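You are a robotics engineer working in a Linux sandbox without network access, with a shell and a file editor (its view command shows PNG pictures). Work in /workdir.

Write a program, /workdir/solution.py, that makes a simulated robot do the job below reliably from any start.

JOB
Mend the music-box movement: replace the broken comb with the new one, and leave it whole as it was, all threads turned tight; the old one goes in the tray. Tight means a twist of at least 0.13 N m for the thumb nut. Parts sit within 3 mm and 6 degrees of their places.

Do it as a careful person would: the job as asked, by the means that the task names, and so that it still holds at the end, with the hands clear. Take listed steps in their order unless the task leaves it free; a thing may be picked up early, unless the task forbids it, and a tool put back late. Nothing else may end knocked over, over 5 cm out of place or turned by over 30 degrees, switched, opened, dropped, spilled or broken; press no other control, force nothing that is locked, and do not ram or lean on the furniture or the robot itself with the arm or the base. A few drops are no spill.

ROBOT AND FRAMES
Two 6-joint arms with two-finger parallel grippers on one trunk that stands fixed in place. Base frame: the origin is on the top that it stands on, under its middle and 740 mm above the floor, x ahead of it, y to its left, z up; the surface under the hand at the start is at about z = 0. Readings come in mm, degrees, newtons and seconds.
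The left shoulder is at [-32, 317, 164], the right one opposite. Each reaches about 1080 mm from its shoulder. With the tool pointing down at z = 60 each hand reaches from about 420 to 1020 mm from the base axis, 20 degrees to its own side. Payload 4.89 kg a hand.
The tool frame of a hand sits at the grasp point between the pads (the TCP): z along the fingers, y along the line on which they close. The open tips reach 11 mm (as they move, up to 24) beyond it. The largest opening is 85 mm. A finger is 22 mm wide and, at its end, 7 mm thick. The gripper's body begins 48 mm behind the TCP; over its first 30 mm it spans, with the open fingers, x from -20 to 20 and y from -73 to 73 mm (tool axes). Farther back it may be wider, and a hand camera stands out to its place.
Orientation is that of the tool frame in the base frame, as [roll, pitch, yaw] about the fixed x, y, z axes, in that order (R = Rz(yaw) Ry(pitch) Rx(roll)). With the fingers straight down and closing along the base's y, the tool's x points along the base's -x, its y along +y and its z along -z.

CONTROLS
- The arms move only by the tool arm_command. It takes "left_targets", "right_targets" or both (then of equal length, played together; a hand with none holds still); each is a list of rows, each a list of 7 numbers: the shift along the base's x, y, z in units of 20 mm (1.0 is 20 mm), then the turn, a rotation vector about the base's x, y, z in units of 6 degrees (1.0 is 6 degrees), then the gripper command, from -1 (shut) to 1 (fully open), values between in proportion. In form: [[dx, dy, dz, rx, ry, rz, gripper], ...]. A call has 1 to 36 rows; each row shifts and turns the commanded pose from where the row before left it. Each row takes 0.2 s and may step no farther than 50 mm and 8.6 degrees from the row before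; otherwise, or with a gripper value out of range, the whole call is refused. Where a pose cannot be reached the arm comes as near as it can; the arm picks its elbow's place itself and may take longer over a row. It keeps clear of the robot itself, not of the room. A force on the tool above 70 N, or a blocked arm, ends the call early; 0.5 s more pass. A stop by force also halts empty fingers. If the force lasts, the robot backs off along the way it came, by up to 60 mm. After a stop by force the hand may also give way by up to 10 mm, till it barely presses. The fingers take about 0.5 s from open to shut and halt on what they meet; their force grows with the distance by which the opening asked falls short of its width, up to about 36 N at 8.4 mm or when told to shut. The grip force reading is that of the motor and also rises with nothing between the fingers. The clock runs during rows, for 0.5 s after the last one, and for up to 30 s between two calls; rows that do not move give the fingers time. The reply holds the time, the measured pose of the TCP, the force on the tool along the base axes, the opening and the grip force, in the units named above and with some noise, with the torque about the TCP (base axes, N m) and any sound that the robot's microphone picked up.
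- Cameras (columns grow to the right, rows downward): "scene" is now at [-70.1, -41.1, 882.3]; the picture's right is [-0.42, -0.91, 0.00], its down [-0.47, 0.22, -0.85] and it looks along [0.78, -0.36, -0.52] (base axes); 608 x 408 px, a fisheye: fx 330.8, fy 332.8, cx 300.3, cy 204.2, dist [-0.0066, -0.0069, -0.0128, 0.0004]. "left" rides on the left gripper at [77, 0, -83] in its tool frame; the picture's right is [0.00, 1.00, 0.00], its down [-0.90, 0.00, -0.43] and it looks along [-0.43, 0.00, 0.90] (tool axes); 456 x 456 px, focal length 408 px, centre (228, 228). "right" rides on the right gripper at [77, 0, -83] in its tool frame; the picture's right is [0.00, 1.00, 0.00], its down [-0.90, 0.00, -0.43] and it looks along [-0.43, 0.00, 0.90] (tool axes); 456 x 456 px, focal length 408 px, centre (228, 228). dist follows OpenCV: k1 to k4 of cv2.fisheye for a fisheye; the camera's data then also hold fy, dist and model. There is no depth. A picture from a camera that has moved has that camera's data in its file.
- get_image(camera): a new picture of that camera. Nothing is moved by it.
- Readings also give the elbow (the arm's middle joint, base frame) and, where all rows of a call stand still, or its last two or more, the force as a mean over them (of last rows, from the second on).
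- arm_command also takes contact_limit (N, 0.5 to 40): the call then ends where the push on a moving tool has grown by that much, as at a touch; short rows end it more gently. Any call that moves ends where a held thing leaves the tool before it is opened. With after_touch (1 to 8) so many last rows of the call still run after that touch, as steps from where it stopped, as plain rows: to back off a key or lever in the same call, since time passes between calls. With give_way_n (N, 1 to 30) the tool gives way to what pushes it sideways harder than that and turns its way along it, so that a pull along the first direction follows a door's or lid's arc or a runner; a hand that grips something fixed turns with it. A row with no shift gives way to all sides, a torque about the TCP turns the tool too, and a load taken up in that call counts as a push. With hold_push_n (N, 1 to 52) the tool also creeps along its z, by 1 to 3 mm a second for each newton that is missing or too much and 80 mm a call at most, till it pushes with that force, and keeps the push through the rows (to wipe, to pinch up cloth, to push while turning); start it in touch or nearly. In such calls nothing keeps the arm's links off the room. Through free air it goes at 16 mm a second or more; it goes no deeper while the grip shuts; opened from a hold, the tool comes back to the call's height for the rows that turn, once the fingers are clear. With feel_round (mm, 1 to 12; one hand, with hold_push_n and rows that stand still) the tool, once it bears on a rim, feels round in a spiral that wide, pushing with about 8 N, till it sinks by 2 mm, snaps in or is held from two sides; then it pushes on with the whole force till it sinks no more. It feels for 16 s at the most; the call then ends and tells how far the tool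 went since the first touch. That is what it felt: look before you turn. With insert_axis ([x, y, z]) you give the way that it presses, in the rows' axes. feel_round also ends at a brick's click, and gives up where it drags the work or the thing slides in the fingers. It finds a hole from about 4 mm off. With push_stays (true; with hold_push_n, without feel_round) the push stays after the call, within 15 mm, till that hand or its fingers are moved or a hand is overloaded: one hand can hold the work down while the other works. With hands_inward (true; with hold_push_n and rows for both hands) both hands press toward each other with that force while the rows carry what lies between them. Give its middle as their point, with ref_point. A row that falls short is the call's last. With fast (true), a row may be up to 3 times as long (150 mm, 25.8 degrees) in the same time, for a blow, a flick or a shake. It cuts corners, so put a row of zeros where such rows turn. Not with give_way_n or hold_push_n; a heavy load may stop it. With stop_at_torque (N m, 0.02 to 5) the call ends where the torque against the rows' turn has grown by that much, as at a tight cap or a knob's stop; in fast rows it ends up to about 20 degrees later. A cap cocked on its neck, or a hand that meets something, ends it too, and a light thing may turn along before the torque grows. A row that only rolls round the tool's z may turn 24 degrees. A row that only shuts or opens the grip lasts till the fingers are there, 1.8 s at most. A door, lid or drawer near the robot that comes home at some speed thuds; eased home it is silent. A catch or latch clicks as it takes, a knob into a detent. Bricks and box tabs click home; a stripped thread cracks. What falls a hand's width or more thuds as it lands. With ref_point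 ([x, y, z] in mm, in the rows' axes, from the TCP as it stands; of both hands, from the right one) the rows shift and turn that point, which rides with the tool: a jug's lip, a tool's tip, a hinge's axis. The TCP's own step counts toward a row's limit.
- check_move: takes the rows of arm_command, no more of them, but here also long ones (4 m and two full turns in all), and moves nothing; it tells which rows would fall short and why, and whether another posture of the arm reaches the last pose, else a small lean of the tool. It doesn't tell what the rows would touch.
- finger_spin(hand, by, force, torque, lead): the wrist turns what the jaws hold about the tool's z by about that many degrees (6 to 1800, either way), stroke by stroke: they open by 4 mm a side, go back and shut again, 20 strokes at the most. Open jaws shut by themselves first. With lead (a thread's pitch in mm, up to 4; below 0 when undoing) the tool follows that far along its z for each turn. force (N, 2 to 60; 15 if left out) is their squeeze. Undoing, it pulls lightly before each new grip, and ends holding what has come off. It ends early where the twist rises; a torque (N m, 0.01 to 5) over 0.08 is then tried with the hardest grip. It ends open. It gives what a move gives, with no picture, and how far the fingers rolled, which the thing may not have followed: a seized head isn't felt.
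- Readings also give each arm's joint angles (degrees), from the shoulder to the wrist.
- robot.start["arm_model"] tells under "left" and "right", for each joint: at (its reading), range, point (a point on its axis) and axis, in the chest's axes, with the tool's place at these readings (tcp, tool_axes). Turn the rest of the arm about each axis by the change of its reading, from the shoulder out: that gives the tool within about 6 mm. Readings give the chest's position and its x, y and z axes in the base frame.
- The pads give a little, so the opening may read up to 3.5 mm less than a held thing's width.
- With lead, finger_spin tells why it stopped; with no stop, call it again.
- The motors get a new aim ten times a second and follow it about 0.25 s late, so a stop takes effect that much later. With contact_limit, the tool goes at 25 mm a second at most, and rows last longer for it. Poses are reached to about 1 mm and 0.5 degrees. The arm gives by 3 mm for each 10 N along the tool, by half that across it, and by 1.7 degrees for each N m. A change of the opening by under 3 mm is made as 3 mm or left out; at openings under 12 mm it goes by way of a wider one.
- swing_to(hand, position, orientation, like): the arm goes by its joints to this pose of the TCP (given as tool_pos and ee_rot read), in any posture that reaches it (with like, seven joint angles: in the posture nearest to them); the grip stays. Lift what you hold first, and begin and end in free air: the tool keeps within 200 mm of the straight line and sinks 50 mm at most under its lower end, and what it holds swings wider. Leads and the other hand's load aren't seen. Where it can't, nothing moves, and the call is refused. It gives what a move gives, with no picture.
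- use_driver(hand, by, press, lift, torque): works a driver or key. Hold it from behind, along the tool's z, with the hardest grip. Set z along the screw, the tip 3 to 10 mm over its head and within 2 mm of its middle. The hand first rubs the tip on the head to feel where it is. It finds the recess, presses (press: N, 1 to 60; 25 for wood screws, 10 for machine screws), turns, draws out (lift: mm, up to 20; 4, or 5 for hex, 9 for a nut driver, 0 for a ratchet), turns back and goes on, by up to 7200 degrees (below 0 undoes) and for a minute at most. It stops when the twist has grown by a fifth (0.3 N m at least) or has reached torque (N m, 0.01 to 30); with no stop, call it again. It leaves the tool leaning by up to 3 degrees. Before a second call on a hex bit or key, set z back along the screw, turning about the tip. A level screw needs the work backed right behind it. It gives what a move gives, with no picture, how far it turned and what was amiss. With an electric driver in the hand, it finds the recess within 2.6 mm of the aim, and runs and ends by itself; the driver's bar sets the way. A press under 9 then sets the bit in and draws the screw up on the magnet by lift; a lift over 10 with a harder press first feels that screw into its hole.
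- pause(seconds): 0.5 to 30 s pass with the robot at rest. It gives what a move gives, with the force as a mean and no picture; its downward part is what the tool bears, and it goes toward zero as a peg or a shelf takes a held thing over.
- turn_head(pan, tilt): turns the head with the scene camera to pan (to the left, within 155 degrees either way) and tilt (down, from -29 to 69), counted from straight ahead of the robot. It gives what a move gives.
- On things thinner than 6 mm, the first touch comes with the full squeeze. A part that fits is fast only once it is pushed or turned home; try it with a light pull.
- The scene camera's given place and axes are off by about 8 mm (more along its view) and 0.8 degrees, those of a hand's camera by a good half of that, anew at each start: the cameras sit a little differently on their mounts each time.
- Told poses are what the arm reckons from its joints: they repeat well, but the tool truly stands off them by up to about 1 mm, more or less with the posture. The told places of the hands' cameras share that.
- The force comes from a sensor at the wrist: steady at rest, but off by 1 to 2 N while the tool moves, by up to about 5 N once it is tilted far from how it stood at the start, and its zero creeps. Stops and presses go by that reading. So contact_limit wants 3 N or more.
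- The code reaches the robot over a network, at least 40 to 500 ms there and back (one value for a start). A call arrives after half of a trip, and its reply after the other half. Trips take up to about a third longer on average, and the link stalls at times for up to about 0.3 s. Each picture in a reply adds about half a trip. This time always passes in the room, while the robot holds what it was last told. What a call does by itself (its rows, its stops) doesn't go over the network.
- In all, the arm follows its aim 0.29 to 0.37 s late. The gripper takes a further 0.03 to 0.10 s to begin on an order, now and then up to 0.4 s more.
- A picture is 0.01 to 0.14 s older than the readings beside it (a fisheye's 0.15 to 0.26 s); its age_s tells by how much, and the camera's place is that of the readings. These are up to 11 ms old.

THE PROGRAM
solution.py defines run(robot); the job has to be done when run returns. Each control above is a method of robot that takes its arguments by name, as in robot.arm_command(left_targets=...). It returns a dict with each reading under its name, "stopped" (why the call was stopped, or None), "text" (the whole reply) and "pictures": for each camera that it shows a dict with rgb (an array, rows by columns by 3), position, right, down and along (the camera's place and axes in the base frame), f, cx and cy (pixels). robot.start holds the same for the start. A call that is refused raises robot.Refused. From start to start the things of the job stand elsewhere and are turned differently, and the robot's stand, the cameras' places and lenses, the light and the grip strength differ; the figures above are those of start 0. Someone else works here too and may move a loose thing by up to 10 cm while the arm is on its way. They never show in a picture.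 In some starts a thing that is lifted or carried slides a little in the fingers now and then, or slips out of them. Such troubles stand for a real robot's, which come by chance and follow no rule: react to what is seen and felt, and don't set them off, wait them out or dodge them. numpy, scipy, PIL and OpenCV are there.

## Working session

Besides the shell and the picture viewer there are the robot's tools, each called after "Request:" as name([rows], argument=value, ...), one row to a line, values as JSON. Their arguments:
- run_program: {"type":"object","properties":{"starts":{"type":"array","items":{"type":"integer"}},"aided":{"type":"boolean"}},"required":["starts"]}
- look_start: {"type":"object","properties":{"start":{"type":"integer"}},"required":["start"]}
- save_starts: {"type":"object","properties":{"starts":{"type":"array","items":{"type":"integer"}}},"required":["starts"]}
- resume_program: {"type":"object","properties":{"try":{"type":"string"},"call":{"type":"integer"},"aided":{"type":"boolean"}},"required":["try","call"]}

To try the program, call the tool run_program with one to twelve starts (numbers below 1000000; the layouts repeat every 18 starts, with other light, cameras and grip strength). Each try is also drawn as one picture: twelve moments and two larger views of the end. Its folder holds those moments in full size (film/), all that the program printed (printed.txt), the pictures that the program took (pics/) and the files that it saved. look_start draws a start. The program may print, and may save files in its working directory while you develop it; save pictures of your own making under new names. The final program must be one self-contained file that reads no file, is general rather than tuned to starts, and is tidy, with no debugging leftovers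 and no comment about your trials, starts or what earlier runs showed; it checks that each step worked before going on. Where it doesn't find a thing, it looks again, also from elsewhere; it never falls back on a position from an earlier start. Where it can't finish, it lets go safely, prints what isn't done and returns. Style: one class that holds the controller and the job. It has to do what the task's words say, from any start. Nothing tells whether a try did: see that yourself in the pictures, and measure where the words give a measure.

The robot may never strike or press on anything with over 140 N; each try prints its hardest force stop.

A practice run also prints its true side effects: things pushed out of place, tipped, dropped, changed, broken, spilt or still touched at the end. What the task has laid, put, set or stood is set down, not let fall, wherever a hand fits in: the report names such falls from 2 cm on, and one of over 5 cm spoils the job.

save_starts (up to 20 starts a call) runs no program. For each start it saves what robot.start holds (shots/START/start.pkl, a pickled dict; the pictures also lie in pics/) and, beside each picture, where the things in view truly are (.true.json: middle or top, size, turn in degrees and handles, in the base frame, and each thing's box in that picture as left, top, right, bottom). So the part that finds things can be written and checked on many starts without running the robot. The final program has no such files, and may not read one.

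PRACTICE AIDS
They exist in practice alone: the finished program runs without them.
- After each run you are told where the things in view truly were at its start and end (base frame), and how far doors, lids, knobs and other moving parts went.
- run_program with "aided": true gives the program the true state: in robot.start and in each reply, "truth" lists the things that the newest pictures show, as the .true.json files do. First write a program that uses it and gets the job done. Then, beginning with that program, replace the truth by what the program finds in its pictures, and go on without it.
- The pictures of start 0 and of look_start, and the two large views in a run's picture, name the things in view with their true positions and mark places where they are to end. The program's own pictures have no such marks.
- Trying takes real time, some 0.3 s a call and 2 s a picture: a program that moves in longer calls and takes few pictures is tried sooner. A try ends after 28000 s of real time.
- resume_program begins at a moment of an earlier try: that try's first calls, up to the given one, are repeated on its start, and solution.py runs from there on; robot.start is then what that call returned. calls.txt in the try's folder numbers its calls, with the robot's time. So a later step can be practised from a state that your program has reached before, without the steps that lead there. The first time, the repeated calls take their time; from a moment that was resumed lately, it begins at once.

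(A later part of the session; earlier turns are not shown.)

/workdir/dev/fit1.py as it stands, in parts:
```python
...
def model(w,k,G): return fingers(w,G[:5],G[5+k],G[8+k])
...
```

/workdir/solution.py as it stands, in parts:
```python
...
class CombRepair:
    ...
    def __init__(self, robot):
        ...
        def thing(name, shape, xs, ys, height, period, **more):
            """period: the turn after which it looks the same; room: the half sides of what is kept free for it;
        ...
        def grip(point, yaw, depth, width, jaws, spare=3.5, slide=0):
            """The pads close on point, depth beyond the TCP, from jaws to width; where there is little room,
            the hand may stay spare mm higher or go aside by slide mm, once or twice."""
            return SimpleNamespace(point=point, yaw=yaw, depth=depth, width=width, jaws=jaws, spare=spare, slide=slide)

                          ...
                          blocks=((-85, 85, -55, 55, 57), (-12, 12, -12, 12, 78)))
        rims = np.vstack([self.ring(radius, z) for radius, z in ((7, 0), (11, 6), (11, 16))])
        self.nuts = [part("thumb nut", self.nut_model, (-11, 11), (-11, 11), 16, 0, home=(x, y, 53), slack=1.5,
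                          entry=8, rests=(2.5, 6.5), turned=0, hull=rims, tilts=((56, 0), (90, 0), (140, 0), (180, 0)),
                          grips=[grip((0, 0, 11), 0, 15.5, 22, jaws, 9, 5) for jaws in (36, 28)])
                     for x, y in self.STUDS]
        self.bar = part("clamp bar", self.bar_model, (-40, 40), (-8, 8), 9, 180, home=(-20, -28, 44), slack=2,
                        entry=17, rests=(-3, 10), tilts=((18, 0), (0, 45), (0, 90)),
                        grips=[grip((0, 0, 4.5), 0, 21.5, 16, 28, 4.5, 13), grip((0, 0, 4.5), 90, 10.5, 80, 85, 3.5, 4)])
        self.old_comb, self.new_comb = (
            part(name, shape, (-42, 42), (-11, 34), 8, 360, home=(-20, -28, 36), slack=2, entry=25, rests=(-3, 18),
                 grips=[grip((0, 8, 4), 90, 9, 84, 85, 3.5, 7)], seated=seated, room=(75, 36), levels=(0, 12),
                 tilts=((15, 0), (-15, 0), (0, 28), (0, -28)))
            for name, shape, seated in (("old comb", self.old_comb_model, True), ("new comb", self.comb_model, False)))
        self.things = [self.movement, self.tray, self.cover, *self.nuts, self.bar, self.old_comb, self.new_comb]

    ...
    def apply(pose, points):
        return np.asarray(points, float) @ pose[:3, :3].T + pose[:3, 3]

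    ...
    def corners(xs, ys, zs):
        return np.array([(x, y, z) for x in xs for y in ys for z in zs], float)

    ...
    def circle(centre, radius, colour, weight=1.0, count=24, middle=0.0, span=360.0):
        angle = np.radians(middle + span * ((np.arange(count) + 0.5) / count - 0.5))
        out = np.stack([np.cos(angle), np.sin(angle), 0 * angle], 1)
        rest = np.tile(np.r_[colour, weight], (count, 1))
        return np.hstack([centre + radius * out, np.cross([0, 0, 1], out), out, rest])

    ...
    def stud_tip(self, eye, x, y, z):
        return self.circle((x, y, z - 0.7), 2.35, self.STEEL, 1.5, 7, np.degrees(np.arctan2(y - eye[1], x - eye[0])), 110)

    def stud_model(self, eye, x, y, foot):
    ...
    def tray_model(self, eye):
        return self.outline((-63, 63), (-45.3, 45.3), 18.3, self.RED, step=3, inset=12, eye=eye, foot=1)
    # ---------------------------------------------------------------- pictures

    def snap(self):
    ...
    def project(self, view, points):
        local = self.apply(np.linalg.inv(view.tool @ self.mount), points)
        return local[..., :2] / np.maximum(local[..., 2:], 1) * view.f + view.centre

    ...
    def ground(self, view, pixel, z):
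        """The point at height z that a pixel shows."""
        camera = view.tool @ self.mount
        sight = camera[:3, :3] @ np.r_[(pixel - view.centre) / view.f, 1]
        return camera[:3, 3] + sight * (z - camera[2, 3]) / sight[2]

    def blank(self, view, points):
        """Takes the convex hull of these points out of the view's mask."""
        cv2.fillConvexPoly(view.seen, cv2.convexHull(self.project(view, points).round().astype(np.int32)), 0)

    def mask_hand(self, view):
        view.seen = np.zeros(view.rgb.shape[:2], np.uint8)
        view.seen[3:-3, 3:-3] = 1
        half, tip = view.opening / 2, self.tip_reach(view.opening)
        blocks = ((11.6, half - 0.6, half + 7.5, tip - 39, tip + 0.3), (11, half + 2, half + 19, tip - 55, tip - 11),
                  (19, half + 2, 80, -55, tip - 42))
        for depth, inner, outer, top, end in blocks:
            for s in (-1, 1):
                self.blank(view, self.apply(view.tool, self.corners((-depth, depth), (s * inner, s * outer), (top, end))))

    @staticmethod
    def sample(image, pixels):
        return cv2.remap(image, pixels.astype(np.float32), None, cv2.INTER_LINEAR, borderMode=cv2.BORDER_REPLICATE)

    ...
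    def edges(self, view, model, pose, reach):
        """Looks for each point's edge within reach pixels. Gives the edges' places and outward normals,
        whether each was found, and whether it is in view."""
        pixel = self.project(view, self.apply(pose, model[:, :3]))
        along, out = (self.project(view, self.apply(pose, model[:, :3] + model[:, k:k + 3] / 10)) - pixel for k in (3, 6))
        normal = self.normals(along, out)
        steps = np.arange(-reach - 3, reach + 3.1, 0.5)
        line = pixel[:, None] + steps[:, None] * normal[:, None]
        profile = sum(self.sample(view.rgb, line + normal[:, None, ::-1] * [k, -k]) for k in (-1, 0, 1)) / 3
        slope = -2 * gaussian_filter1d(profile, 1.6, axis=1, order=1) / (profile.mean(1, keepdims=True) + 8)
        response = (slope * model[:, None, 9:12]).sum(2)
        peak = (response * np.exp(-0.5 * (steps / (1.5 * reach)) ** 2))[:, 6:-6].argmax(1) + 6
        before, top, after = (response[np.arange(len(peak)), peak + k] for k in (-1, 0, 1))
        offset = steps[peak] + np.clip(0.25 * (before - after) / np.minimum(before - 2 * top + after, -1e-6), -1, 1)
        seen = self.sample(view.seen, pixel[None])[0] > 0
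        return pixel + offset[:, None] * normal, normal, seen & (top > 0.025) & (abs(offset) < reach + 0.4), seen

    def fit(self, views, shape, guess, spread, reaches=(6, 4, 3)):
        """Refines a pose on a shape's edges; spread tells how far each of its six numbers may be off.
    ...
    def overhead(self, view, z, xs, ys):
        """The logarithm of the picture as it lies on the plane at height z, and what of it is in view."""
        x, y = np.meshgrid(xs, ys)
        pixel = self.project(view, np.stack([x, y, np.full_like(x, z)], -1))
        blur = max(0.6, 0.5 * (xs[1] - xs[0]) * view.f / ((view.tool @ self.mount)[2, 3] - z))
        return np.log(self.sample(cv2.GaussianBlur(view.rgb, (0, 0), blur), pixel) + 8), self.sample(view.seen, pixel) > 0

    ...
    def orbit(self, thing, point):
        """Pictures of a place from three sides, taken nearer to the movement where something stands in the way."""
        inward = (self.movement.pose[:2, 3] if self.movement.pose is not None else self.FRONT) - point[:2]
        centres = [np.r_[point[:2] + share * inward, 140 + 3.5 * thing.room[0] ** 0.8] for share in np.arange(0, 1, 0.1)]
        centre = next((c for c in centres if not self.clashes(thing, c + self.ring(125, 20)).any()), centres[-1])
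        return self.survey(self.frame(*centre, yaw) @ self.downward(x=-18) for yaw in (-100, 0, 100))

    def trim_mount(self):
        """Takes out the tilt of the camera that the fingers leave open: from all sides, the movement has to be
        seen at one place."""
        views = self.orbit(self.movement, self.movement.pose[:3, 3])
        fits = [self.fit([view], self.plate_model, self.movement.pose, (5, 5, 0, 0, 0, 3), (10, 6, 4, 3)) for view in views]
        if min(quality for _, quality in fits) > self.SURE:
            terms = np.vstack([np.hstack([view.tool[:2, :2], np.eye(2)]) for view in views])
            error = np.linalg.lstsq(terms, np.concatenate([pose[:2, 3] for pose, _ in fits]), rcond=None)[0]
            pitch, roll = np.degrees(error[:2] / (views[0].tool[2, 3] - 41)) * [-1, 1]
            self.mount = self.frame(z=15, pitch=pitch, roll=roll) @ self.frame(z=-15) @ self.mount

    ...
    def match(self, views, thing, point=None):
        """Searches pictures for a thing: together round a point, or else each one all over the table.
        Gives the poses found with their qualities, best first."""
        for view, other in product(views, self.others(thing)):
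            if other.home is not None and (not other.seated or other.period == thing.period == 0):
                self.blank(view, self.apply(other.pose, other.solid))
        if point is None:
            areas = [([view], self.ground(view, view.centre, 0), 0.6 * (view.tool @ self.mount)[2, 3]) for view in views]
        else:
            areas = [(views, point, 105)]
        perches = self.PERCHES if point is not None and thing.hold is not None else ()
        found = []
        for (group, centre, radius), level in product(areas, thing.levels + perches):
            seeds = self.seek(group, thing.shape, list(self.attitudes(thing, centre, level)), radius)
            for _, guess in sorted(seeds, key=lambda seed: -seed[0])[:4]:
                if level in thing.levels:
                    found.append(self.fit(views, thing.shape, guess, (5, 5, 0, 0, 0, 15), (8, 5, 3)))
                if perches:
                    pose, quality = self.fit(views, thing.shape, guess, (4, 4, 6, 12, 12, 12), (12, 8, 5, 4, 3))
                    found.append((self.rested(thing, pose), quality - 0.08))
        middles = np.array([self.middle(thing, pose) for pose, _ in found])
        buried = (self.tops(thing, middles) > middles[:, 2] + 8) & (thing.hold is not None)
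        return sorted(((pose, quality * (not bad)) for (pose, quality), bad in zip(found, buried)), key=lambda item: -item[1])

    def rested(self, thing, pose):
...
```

```bash
cd /workdir; sed -n 831,1240p solution.py; awk 'length>120{print FILENAME": "FNR": "length}' solution.py
```

```text
        """A pose on the table for a thing, near the movement and with space for the hand all round its room."""
        free, room = self.heights == 0, thing.room
        for other in self.others(thing):
            if not other.seated:
                free &= ~self.footprint(other.pose, other.room)
        space = cv2.distanceTransform(free.astype(np.uint8), cv2.DIST_L2, 5) * self.CELL
        x, y = np.meshgrid(self.map_x, self.map_y)
        near = self.apply(self.movement.pose, thing.home[:3, 3]) if self.movement.pose is not None else self.FRONT
        reach = np.hypot(x - self.ARM_AXIS[0], y - self.ARM_AXIS[1])
        cost = (np.hypot(x - near[0], y - near[1]) + 20 * np.maximum(0, abs(reach - 560) - 240)
                + 8 * np.maximum(0, -28 - self.shoulder_turn(x, y)))
        wanted = 34 if max(room) > 50 else 45
        options = []
        for yaw in (0, 30, -30, 60, -60, 90) if room[0] != room[1] else (0,):
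            shape = self.footprint(self.frame(self.map_x[30], self.map_y[30], 0, yaw), room)[:61, :61]
            clearance = cv2.erode(space, shape.astype(np.uint8), borderValue=0)
            costs = np.where(clearance < 4, np.inf, cost + np.maximum(0, wanted - clearance) ** 2 + abs(yaw) / 3)
            cell = costs.argmin()
            options.append((costs.flat[cell], x.flat[cell], y.flat[cell], yaw))
        cost, x, y, yaw = min(options)
        if not np.isfinite(cost):
            raise RuntimeError(f"there is no room on the table for the {thing.name}")
        return self.frame(x, y, self.table_z, yaw)

    def leaning_spot(self, thing, lean):
        """A tool pose low over the table at which the leaning hand has room, and its load after it."""
        hand = self.hand_points(thing.grip.width, thing.grip.jaws)
        ground = np.vstack([self.ring(share * (max(thing.room) + 35), 0) for share in (0.3, 0.65, 1)])

        def cost(tool):
            margins = [self.ring(110, 80)[::2] + [*self.backed(tool, back)[:2, 3], 0] for back in (0, 240)]
            points = np.vstack([self.apply(tool, hand), ground + [*tool[:2, 3], 0], *margins])
            return self.clashes(thing, points).sum() + np.linalg.norm(tool[:2, 3] - self.FRONT) / 50

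        places = product(range(340, 661, 20), range(-560, -299, 20), range(-45, 31, 15))
        return min((self.downward(x, y, 15, yaw, lean) for x, y, yaw in places), key=cost)

    def tops(self, thing, points):
        """The height at each of these points of the known things round a thing."""
        tops = np.zeros(len(points))
        for other in self.others(thing):
            x, y, _ = self.apply(np.linalg.inv(other.pose), points).T
            for x0, x1, y0, y1, top in other.blocks:
                inside = (x > x0 - 1.5) & (x < x1 + 1.5) & (y > y0 - 1.5) & (y < y1 + 1.5)
                tops[inside] = np.maximum(tops[inside], other.pose[2, 3] + top)
        return tops

    def clashes(self, thing, points):
        """How deep each of these points lies in what stands round a thing."""
        mapped = cv2.dilate(self.heights, np.ones((2, 2)))[self.cells(points)]
        return np.clip(np.maximum(mapped, self.tops(thing, points)) - points[:, 2] - 0.5, 0, 30)

    # ---------------------------------------------------------------- handling

    def grasps(self, thing):
        """The ways to take a thing, each as its drawback, its grip and the tool's pose.
        A nut that has fallen over is taken as if it stood, best with its top toward the camera."""
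        pose, tilt = thing.pose, self.tilt_of(thing.pose)
        if thing.period == 0 and tilt > 30:
            head, back = self.apply(pose, thing.grips[0].point), np.degrees(np.arctan2(-pose[1, 2], -pose[0, 2]))
            pose = self.frame(*head, back) @ self.frame(z=-thing.grips[0].point[2])
        turns = (0, 180) if thing.period or thing.seated else range(0, 360, 15)
        ways = product(range(len(thing.grips)), (0, -1, 1, -2, 2)) if not thing.seated else [(0, 0)]
        for (rank, aside), turn in product(ways, turns):
            grip = thing.grips[rank]
            tool = pose @ self.frame(*grip.point, grip.yaw + turn) @ self.frame(aside * grip.slide)
            across = tool[:3, 1]
            down = (across[2] * across - (0, 0, 1)) / np.hypot(*across[:2])
            tool[:3, :3] = np.column_stack([np.cross(across, down), across, down])
            awkward = turn / 40 if thing.period else abs(self.yaw_of(tool) - 5) / 90
            if thing.period == 0 and 30 < tilt < 150:
                awkward = 6 * (turn > 0) + 6 * abs(np.sin(np.radians(2 * turn)))
            yield awkward + 8 * rank + 3 * abs(aside) + 40 * across[2] ** 2, grip, self.backed(tool, grip.depth)

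    def choose_grip(self, thing):
        """Settles on the way to take a thing that suits the wrist, leaves the hand room and has not failed before.
        Gives the tool's pose."""
        def cost(way):
            drawback, grip, tool = way
            if not thing.seated:
                clash = self.clashes(thing, self.apply(tool, self.hand_points(grip.width, grip.jaws)))
                drawback += clash.max() + 4 * max(0, clash.max() - grip.spare) + clash.sum() / 50
                drawback += sum(25 for old in thing.failed if np.linalg.norm(old[:3, 3] - tool[:3, 3]) < 4
                                and abs(old[:3, 1] @ tool[:3, 1]) > 0.9)
            return drawback + 1000 * (abs(self.wrist_turn(tool)) > self.WRIST_RANGE or tool[2, 2] > -0.75)

        _, thing.grip, tool = min(self.grasps(thing), key=cost)
        thing.grasp, self.jaws = np.linalg.inv(thing.pose) @ tool, thing.grip.jaws
        return tool

    def approach(self, thing):
        """Brings the open fingers round a thing. The grasp counts as failed till the thing has been lifted."""
        self.rise()
        host = self.movement if thing.seated else thing
        self.find(host, lambda: self.choose_grip(thing))
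        thing.failed.append(thing.pose @ thing.grasp)
        entry = self.tip_reach(thing.grip.jaws) - self.apply(np.linalg.inv(thing.grasp), thing.hull)[:, 2].min() + 2.5
        self.lower(self.backed(thing.pose @ thing.grasp, entry + 8))
        view = self.look()
        self.refine(view, host)
        if thing.seated:
            pose, quality = self.fit([view], thing.shape, thing.pose, (1, 1, 0, 0, 0, thing.period > 0))
            if quality > self.SURE and self.at_home(thing, pose):
                thing.pose, host.lost = pose, False
        if host.lost:
            thing.failed.pop()
            raise RuntimeError(f"the {host.name} is not where it was")
        target, thing.lost = thing.pose @ thing.grasp, not (thing.seated or self.lies_free(thing))
        self.lower(self.backed(target, entry))
        if thing.grip.jaws - thing.grip.width < 6:
            self.settle(self.backed(target, entry))
        if self.feel(target) > (2 if thing.seated else thing.grip.spare):
            raise RuntimeError(f"the fingers do not get round the {thing.name}")

    def pinch(self, thing):
        """Shuts the fingers on a thing. One that lies askew may be caught at any width."""
        self.approach(thing)
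        self.set_jaws(0.0)
        if not (self.opening > self.EMPTY if thing.lost else -3.5 < self.opening - thing.grip.width < 2):
            thing.seated = thing.seated and thing.hold is None
            thing.lost = not thing.seated
            self.set_jaws(thing.grip.jaws)
            raise RuntimeError(f"the fingers missed the {thing.name}")

    def spin(self, nut, **options):
        """Turns a nut for one call. Gives why that stopped."""
        self.reading = self.robot.finger_spin(hand="right", force=30, **options)
        self.jaws = min(self.opening, self.OPEN)
        nut.turned += self.reading["fingers rolled"]
        why = self.reading["stopped"] or ""
        if "nothing" in why:
            nut.seated, nut.lost = False, True
            raise RuntimeError("the thumb nut is not between the fingers")
        return why

    def unscrew(self, nut):
        nut.hold = np.linalg.inv(nut.grasp)
        if not any("come off" in self.spin(nut, by=-1800, lead=-self.PITCH) for _ in range(7)):
            raise RuntimeError("the thumb nut does not come off")
        nut.turned = 0
        self.take_hold(nut, nut.hold)

    def take_hold(self, thing, hold):
        """Notes how the fingers hold a thing, and lifts it. One that lay askew has to come away lightly."""
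        askew, start = thing.lost, self.tool
        self.held, self.jaws, thing.hold = thing, 0.0, hold
        thing.hold, thing.seated, thing.lost = self.measure_hold(self.look())[0], False, False
        lifted = self.nudged(start, [0, 0, thing.entry + 4, 0, 0, 0])
        if not self.glide(lifted, 3, **({"contact_limit": 4.5} if askew else {})):
            self.glide(start, 3)
            self.lose_hold("is caught fast")
        thing.failed = []

    def pick(self, thing):
        if self.held is thing:
            return
        self.pinch(thing)
        if thing.seated and thing.period == 0:
            self.unscrew(thing)
        else:
            self.take_hold(thing, np.linalg.inv(self.tool) @ thing.pose)

    def release(self):
        thing, self.held = self.held, None
        thing.pose = self.tool @ thing.hold
        self.set_jaws(thing.grip.jaws)

    def lose_hold(self, how="slipped out of the fingers"):
        thing = self.held
        thing.lost = True
        self.release()
        raise RuntimeError(f"the {thing.name} {how}")

    def withdraw(self):
        self.glide(self.backed(self.tool, 25), 4)

    def carry_pose(self, pose):
        """The tool pose that brings the load to a pose or, where the wrist calls for it, to one that looks the same.
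        A nut goes onto its stud with the wrist wound back for a long first stroke."""
        period = self.held.period
        tools = [pose @ self.frame(yaw=turn) @ np.linalg.inv(self.held.hold) for turn in range(0, 360, period or 10)]
        if period:
            return min(tools, key=lambda tool: abs(self.wrist_turn(tool)) > self.WRIST_RANGE)
        return min(tools, key=lambda tool: abs(self.yaw_of(tool) - self.yaw_of(pose) - 90 * (pose[2, 3] > 40)))

    def touch_down(self, tool, level):
        """Lowers the load in this attitude of the tool until it rests. Gives how far over level that was."""
        lowest = self.apply(tool @ self.held.hold, self.held.hull)[:, 2].min()
        z = tool[2, 3] + level - lowest
        self.travel(self.at_height(tool, max(self.clear_height, z + 40)))
        if self.glide(self.at_height(tool, z + 12), 5, contact_limit=4):
            self.feel(self.at_height(tool, z - 8))
        return self.tool[2, 3] - z

    def park(self, elsewhere=False):
        """Sets the load down where it lay, or else on a free spot of the table."""
        thing, last = self.held, np.inf
        spot = thing.pose if self.lies_free(thing) and not elsewhere else self.free_spot(thing)
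        for _ in range(4):
            early = self.touch_down(self.carry_pose(spot), spot[2, 3])
            # A load that has slid down touches early, but by as much at any spot.
            if early < 7 or abs(early - last) < 1.5:
                self.release()
                thing.pose = self.frame(*thing.pose[:2, 3], spot[2, 3], self.yaw_of(thing.pose))
                self.withdraw()
                if not self.refine(self.look(), thing, (12, 7, 4, 3)):
                    raise RuntimeError(f"the {thing.name} does not stand where it was put")
                return
            self.heights[self.footprint(spot, thing.room)] += 1
            spot, last = self.free_spot(thing), early
        raise RuntimeError(f"the {thing.name} cannot be set down")

    def stand_up(self):
        """Pitches the load toward upright and sets it down; if its top points away from the camera, only turns it."""
        thing = self.held
        for _ in range(3):
            if thing.hold[0, 2] > -0.3 or thing is self.bar:
                tool = self.leaning_spot(thing, min(64, 180 - self.tilt_of(thing.hold)))
            else:
                tool = self.downward(*self.free_spot(thing)[:3, 3], -140)
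            self.travel(self.downward(*tool[:3, 3], self.yaw_of(tool)))
            if self.touch_down(tool, self.table_z) < 10:
                break
            self.heights[self.footprint(tool, thing.room)] += 20
        self.release()
        thing.lost = True
        self.withdraw()

    def put_down(self):
        if self.held and self.tilt_of(self.held.hold) < 160:
            self.stand_up()
        elif self.held:
            self.park()

    def insert(self, thing):
        """Brings the load over its place on the movement and lowers it onto its guides."""
        def seat():
            return self.carry_pose(self.movement.pose @ thing.home)

        def sinks_in():
            left = self.feel(self.at_height(self.tool, target[2, 3] - 3)) - 3
            return thing.rests[0] < left < thing.rests[1]

        self.find(self.movement, seat)
        self.lower(self.backed(seat(), thing.entry + 26))
        view = self.look()
        hold, quality = self.measure_hold(view)
        if quality < 0.4 or np.linalg.norm(self.gap(thing.hold, hold)[0]) > 0.4 + thing.slack / 6:
            self.park()
            raise RuntimeError(f"the {thing.name} has slid in the fingers")
        thing.hold = hold
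        if not self.refine(view, self.movement, (4, 3)):
            raise RuntimeError("the movement is not where it was")
        target = seat()
        self.lower(self.backed(target, thing.entry + 4))
        self.settle(self.backed(target, thing.entry + 4))
        if not sinks_in():
            self.play([], rest=2, hold_push_n=6, feel_round=3)
            if not sinks_in():
                self.park()
                raise RuntimeError(f"the {thing.name} does not go into its place")
        self.play([], rest=8, hold_push_n=4)

    # ---------------------------------------------------------------- the job's steps

    def prepare(self):
        """Maps the table, calibrates the camera over a bare part of it, and finds the things."""
        self.move(self.at_height(self.tool, max(self.tool[2, 3], 340)))
        self.move(self.downward(450, -420, 340))
        views = self.survey(self.survey_poses(-400))
        self.map_table(views)
        x, y = self.free_spot(self.cover)[:2, 3]
        self.travel(self.downward(x - 15, y, 45))
        self.lower(self.downward(x - 15, y, 45))
        fingers = []
        for opening in (30, 60, self.OPEN):
            self.set_jaws(opening)
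            fingers.append(self.snap())
        if self.fit_mount(fingers) < 0.7:
            raise RuntimeError("the camera cannot be calibrated")
        for view in views:
            self.mask_hand(view)
        self.map_table(views)
        for thing in (self.movement, self.new_comb, self.tray):
            pose, quality = self.match(views, thing)[0]
            if quality > self.SURE:
                self.update(thing, pose)
            else:
                self.search(thing)
            fringe = self.footprint(thing.pose, np.add(thing.room, 30))
            self.heights[fringe] = np.minimum(self.heights[fringe], max(1, thing.pose[2, 3]))
        self.trim_mount()

    def take_off(self, thing):
        """Gets a part to stand level on the table."""
        for _ in range(6):
            self.put_down()
            if thing.lost:
                self.search(thing)
            if self.lies_free(thing):
                return
            self.pick(thing)
        raise RuntimeError(f"the {thing.name} does not come to stand level")

    def take_up(self, thing):
        """Takes a part so that it lies level in the hand, and a nut so that it lies on the hand's axis."""
        self.take_off(thing)
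        self.pick(thing)
        if not self.lies_free(thing):
            raise RuntimeError(f"the {thing.name} lay askew")
        if thing.period == 0 and np.hypot(*thing.grasp[:2, 3]) > 1:
            self.park(elsewhere=True)
            raise RuntimeError("the thumb nut lay off the middle of the fingers")

    def tray_pose(self):
        """The tool pose that holds the comb lengthwise over the tray's middle."""
        tools = [self.tray.pose @ self.frame(yaw=turn) @ self.frame(0, -11.5, 4) @ np.linalg.inv(self.held.hold)
                 for turn in (0, 180)]
        tool = min(tools, key=lambda tool: abs(self.yaw_of(tool) - 60))
        leaning = self.reaching(tool[:3, 3], self.yaw_of(tool))
        leaning[:2, 3] += 15 * leaning[:2, 2]
        leaning[2, 3] += self.table_z + 4 - self.apply(leaning @ self.held.hold, self.held.hull)[:, 2].min()
        return leaning

    def discard(self, comb):
        if comb.lost and self.tray_is_filled():
            return
        self.pick(comb)
        self.find(self.tray, self.tray_pose)
        target = self.tray_pose()
        self.lower(self.backed(target, 30))
        if self.feel(self.backed(target, -4)) > 20:
            raise RuntimeError("the old comb does not go into the tray")
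        self.release()
        self.withdraw()
        comb.lost = not self.tray_is_filled()
        if comb.lost:
            raise RuntimeError("the old comb is not in the tray")

    def put_on(self, thing):
        if thing.lost:
            self.search(thing)
        if thing.seated:
            return
        self.take_up(thing)
        self.insert(thing)
        self.release()
        self.withdraw()
        if not self.sits(thing):
            raise RuntimeError(f"the {thing.name} does not sit in its place")

    def screw_on(self, nut):
        if nut.lost:
            self.search(nut)
        if nut.seated:
            self.pinch(nut)
        else:
            self.take_up(nut)
            self.insert(nut)
            self.held, nut.seated = None, True
        tight = any("torque" in self.spin(nut, by=1800, lead=self.PITCH, torque=self.TWIST) for _ in range(5))
        if not tight or nut.turned < 1400:
            nut.pose = self.movement.pose @ nut.home
            self.unscrew(nut)
            self.park()
            raise RuntimeError("the thumb nut does not run down its thread")
        self.set_jaws(nut.grip.jaws)
        self.withdraw()

    def steps(self):
        return [("finding the parts", self.prepare),
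                ("taking the cover off", self.take_off, self.cover),
                *(("undoing a thumb nut", self.take_off, nut) for nut in self.nuts),
                ("taking the clamp bar off", self.take_off, self.bar),
                ("laying the old comb in the tray", self.discard, self.old_comb),
                ("fitting the new comb", self.put_on, self.new_comb),
                ("fitting the clamp bar", self.put_on, self.bar),
                *(("tightening a thumb nut", self.screw_on, nut) for nut in self.nuts),
                ("putting the cover back", self.put_on, self.cover)]

    def attempt(self, step, *things):
        for _ in range(12):
            try:
                step(*things)
                return True
            except (RuntimeError, ValueError, self.robot.Refused) as trouble:
                print(f"Trying again: {trouble}.")
            except LookupError as trouble:
                print(f"Giving up: {trouble}.")
                break
        return False

    def mend(self):
        steps = self.steps()
        while steps and self.attempt(*steps[0][1:]):
            steps.pop(0)
        self.attempt(self.put_down)
        self.attempt(self.rise)
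        print("Not done: " + "; ".join(step[0] for step in steps) if steps else "The movement is mended.")


def run(robot):
    CombRepair(robot).mend()
solution.py: 89: 121
solution.py: 267: 122
solution.py: 360: 122
solution.py: 376: 122
solution.py: 422: 122
solution.py: 633: 121
solution.py: 641: 124
solution.py: 664: 121
solution.py: 679: 126
```

```bash
cd /workdir; cp solution.py dev/final_v5_before_wrap.py; python3 - <<'E'
import glob
subs=[
('''                        grips=[grip((0, 0, 4.5), 0, 21.5, 16, 28, 4.5, 13), grip((0, 0, 4.5), 90, 10.5, 80, 85, 3.5, 4)])''',
'''                        grips=[grip((0, 0, 4.5), 0, 21.5, 16, 28, 4.5, 13),
                               grip((0, 0, 4.5), 90, 10.5, 80, 85, 3.5, 4)])'''),
('''        return self.circle((x, y, z - 0.7), 2.35, self.STEEL, 1.5, 7, np.degrees(np.arctan2(y - eye[1], x - eye[0])), 110)''',
'''        return self.circle((x, y, z - 0.7), 2.35, self.STEEL, 1.5, 7,
                           np.degrees(np.arctan2(y - eye[1], x - eye[0])), 110)'''),
('''                self.blank(view, self.apply(view.tool, self.corners((-depth, depth), (s * inner, s * outer), (top, end))))''',
'''                self.blank(view, self.apply(view.tool,
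                                            self.corners((-depth, depth), (s * inner, s * outer), (top, end))))'''),
('''        along, out = (self.project(view, self.apply(pose, model[:, :3] + model[:, k:k + 3] / 10)) - pixel for k in (3, 6))''',
'''        along, out = (self.project(view, self.apply(pose, model[:, :3] + model[:, k:k + 3] / 10)) - pixel
                      for k in (3, 6))'''),
('''        return np.log(self.sample(cv2.GaussianBlur(view.rgb, (0, 0), blur), pixel) + 8), self.sample(view.seen, pixel) > 0''',
'''        return (np.log(self.sample(cv2.GaussianBlur(view.rgb, (0, 0), blur), pixel) + 8),
                self.sample(view.seen, pixel) > 0)'''),
('''        centres = [np.r_[point[:2] + share * inward, 140 + 3.5 * thing.room[0] ** 0.8] for share in np.arange(0, 1, 0.1)]''',
'''        centres = [np.r_[point[:2] + share * inward, 140 + 3.5 * thing.room[0] ** 0.8]
                   for share in np.arange(0, 1, 0.1)]'''),
('''        fits = [self.fit([view], self.plate_model, self.movement.pose, (5, 5, 0, 0, 0, 3), (10, 6, 4, 3)) for view in views]''',
'''        fits = [self.fit([view], self.plate_model, self.movement.pose, (5, 5, 0, 0, 0, 3), (10, 6, 4, 3))
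                for view in views]'''),
('''            areas = [([view], self.ground(view, view.centre, 0), 0.6 * (view.tool @ self.mount)[2, 3]) for view in views]''',
'''            areas = [([view], self.ground(view, view.centre, 0), 0.6 * (view.tool @ self.mount)[2, 3])
                     for view in views]'''),
('''        return sorted(((pose, quality * (not bad)) for (pose, quality), bad in zip(found, buried)), key=lambda item: -item[1])''',
'''        return sorted(((pose, quality * (not bad)) for (pose, quality), bad in zip(found, buried)),
                      key=lambda item: -item[1])'''),
('''step=3, inset=12, eye=eye, foot=1)
    # ----''','''step=3, inset=12, eye=eye, foot=1)

    # ----'''),
]
s=open('solution.py').read()
for a,b in subs:
    assert s.count(a)==1,a
    s=s.replace(a,b)
    for f in glob.glob('dev/p[1-6]_*.py'):
        t=open(f).read()
        if a in t: open(f,'w').write(t.replace(a,b))
open('solution.py','w').write(s)
import ast
print(ast.dump(ast.parse(s))==ast.dump(ast.parse(open('dev/final_v5_before_wrap.py').read())))
E
awk 'length>120{print FILENAME": "FNR": "length}' solution.py; grep -n -B2 '# -----' solution.py | cut -c1-110; wc -l solution.py; cp solution.py dev/final_v5.py; grep -n 'open(\|pickle\|truth\|imwrite\|os\.' solution.py
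```

```text
True
96-        self.things = [self.movement, self.tray, self.cover, *self.nuts, self.bar, self.old_comb, self.new_
97-
98:    # ---------------------------------------------------------------- geometry
--
174-                          *(cls.ring(53, z)[::2] for z in range(-80, -310, -32))])
175-
176:    # ---------------------------------------------------------------- edge models
--
323-        return self.outline((-63, 63), (-45.3, 45.3), 18.3, self.RED, step=3, inset=12, eye=eye, foot=1)
324-
325:    # ---------------------------------------------------------------- pictures
--
499-        return (abs(misses(change)[:-4]) < 0.8).sum() / sum(edges[3].sum() for edges in found)
500-
501:    # ---------------------------------------------------------------- motion
--
608-        return self.frame(*point, bearing, -lean) @ self.downward(yaw=yaw - bearing)
609-
610:    # ---------------------------------------------------------------- finding things
--
810-        return 0.15 < (red < np.percentile(red, 80) - 0.35).mean()
811-
812:    # ---------------------------------------------------------------- room on the table
--
891-        return np.clip(np.maximum(mapped, self.tops(thing, points)) - points[:, 2] - 0.5, 0, 30)
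892-
893:    # ---------------------------------------------------------------- handling
--
1102-        self.play([], rest=8, hold_push_n=4)
1103-
1104:    # ---------------------------------------------------------------- the job's steps
1243 solution.py
```

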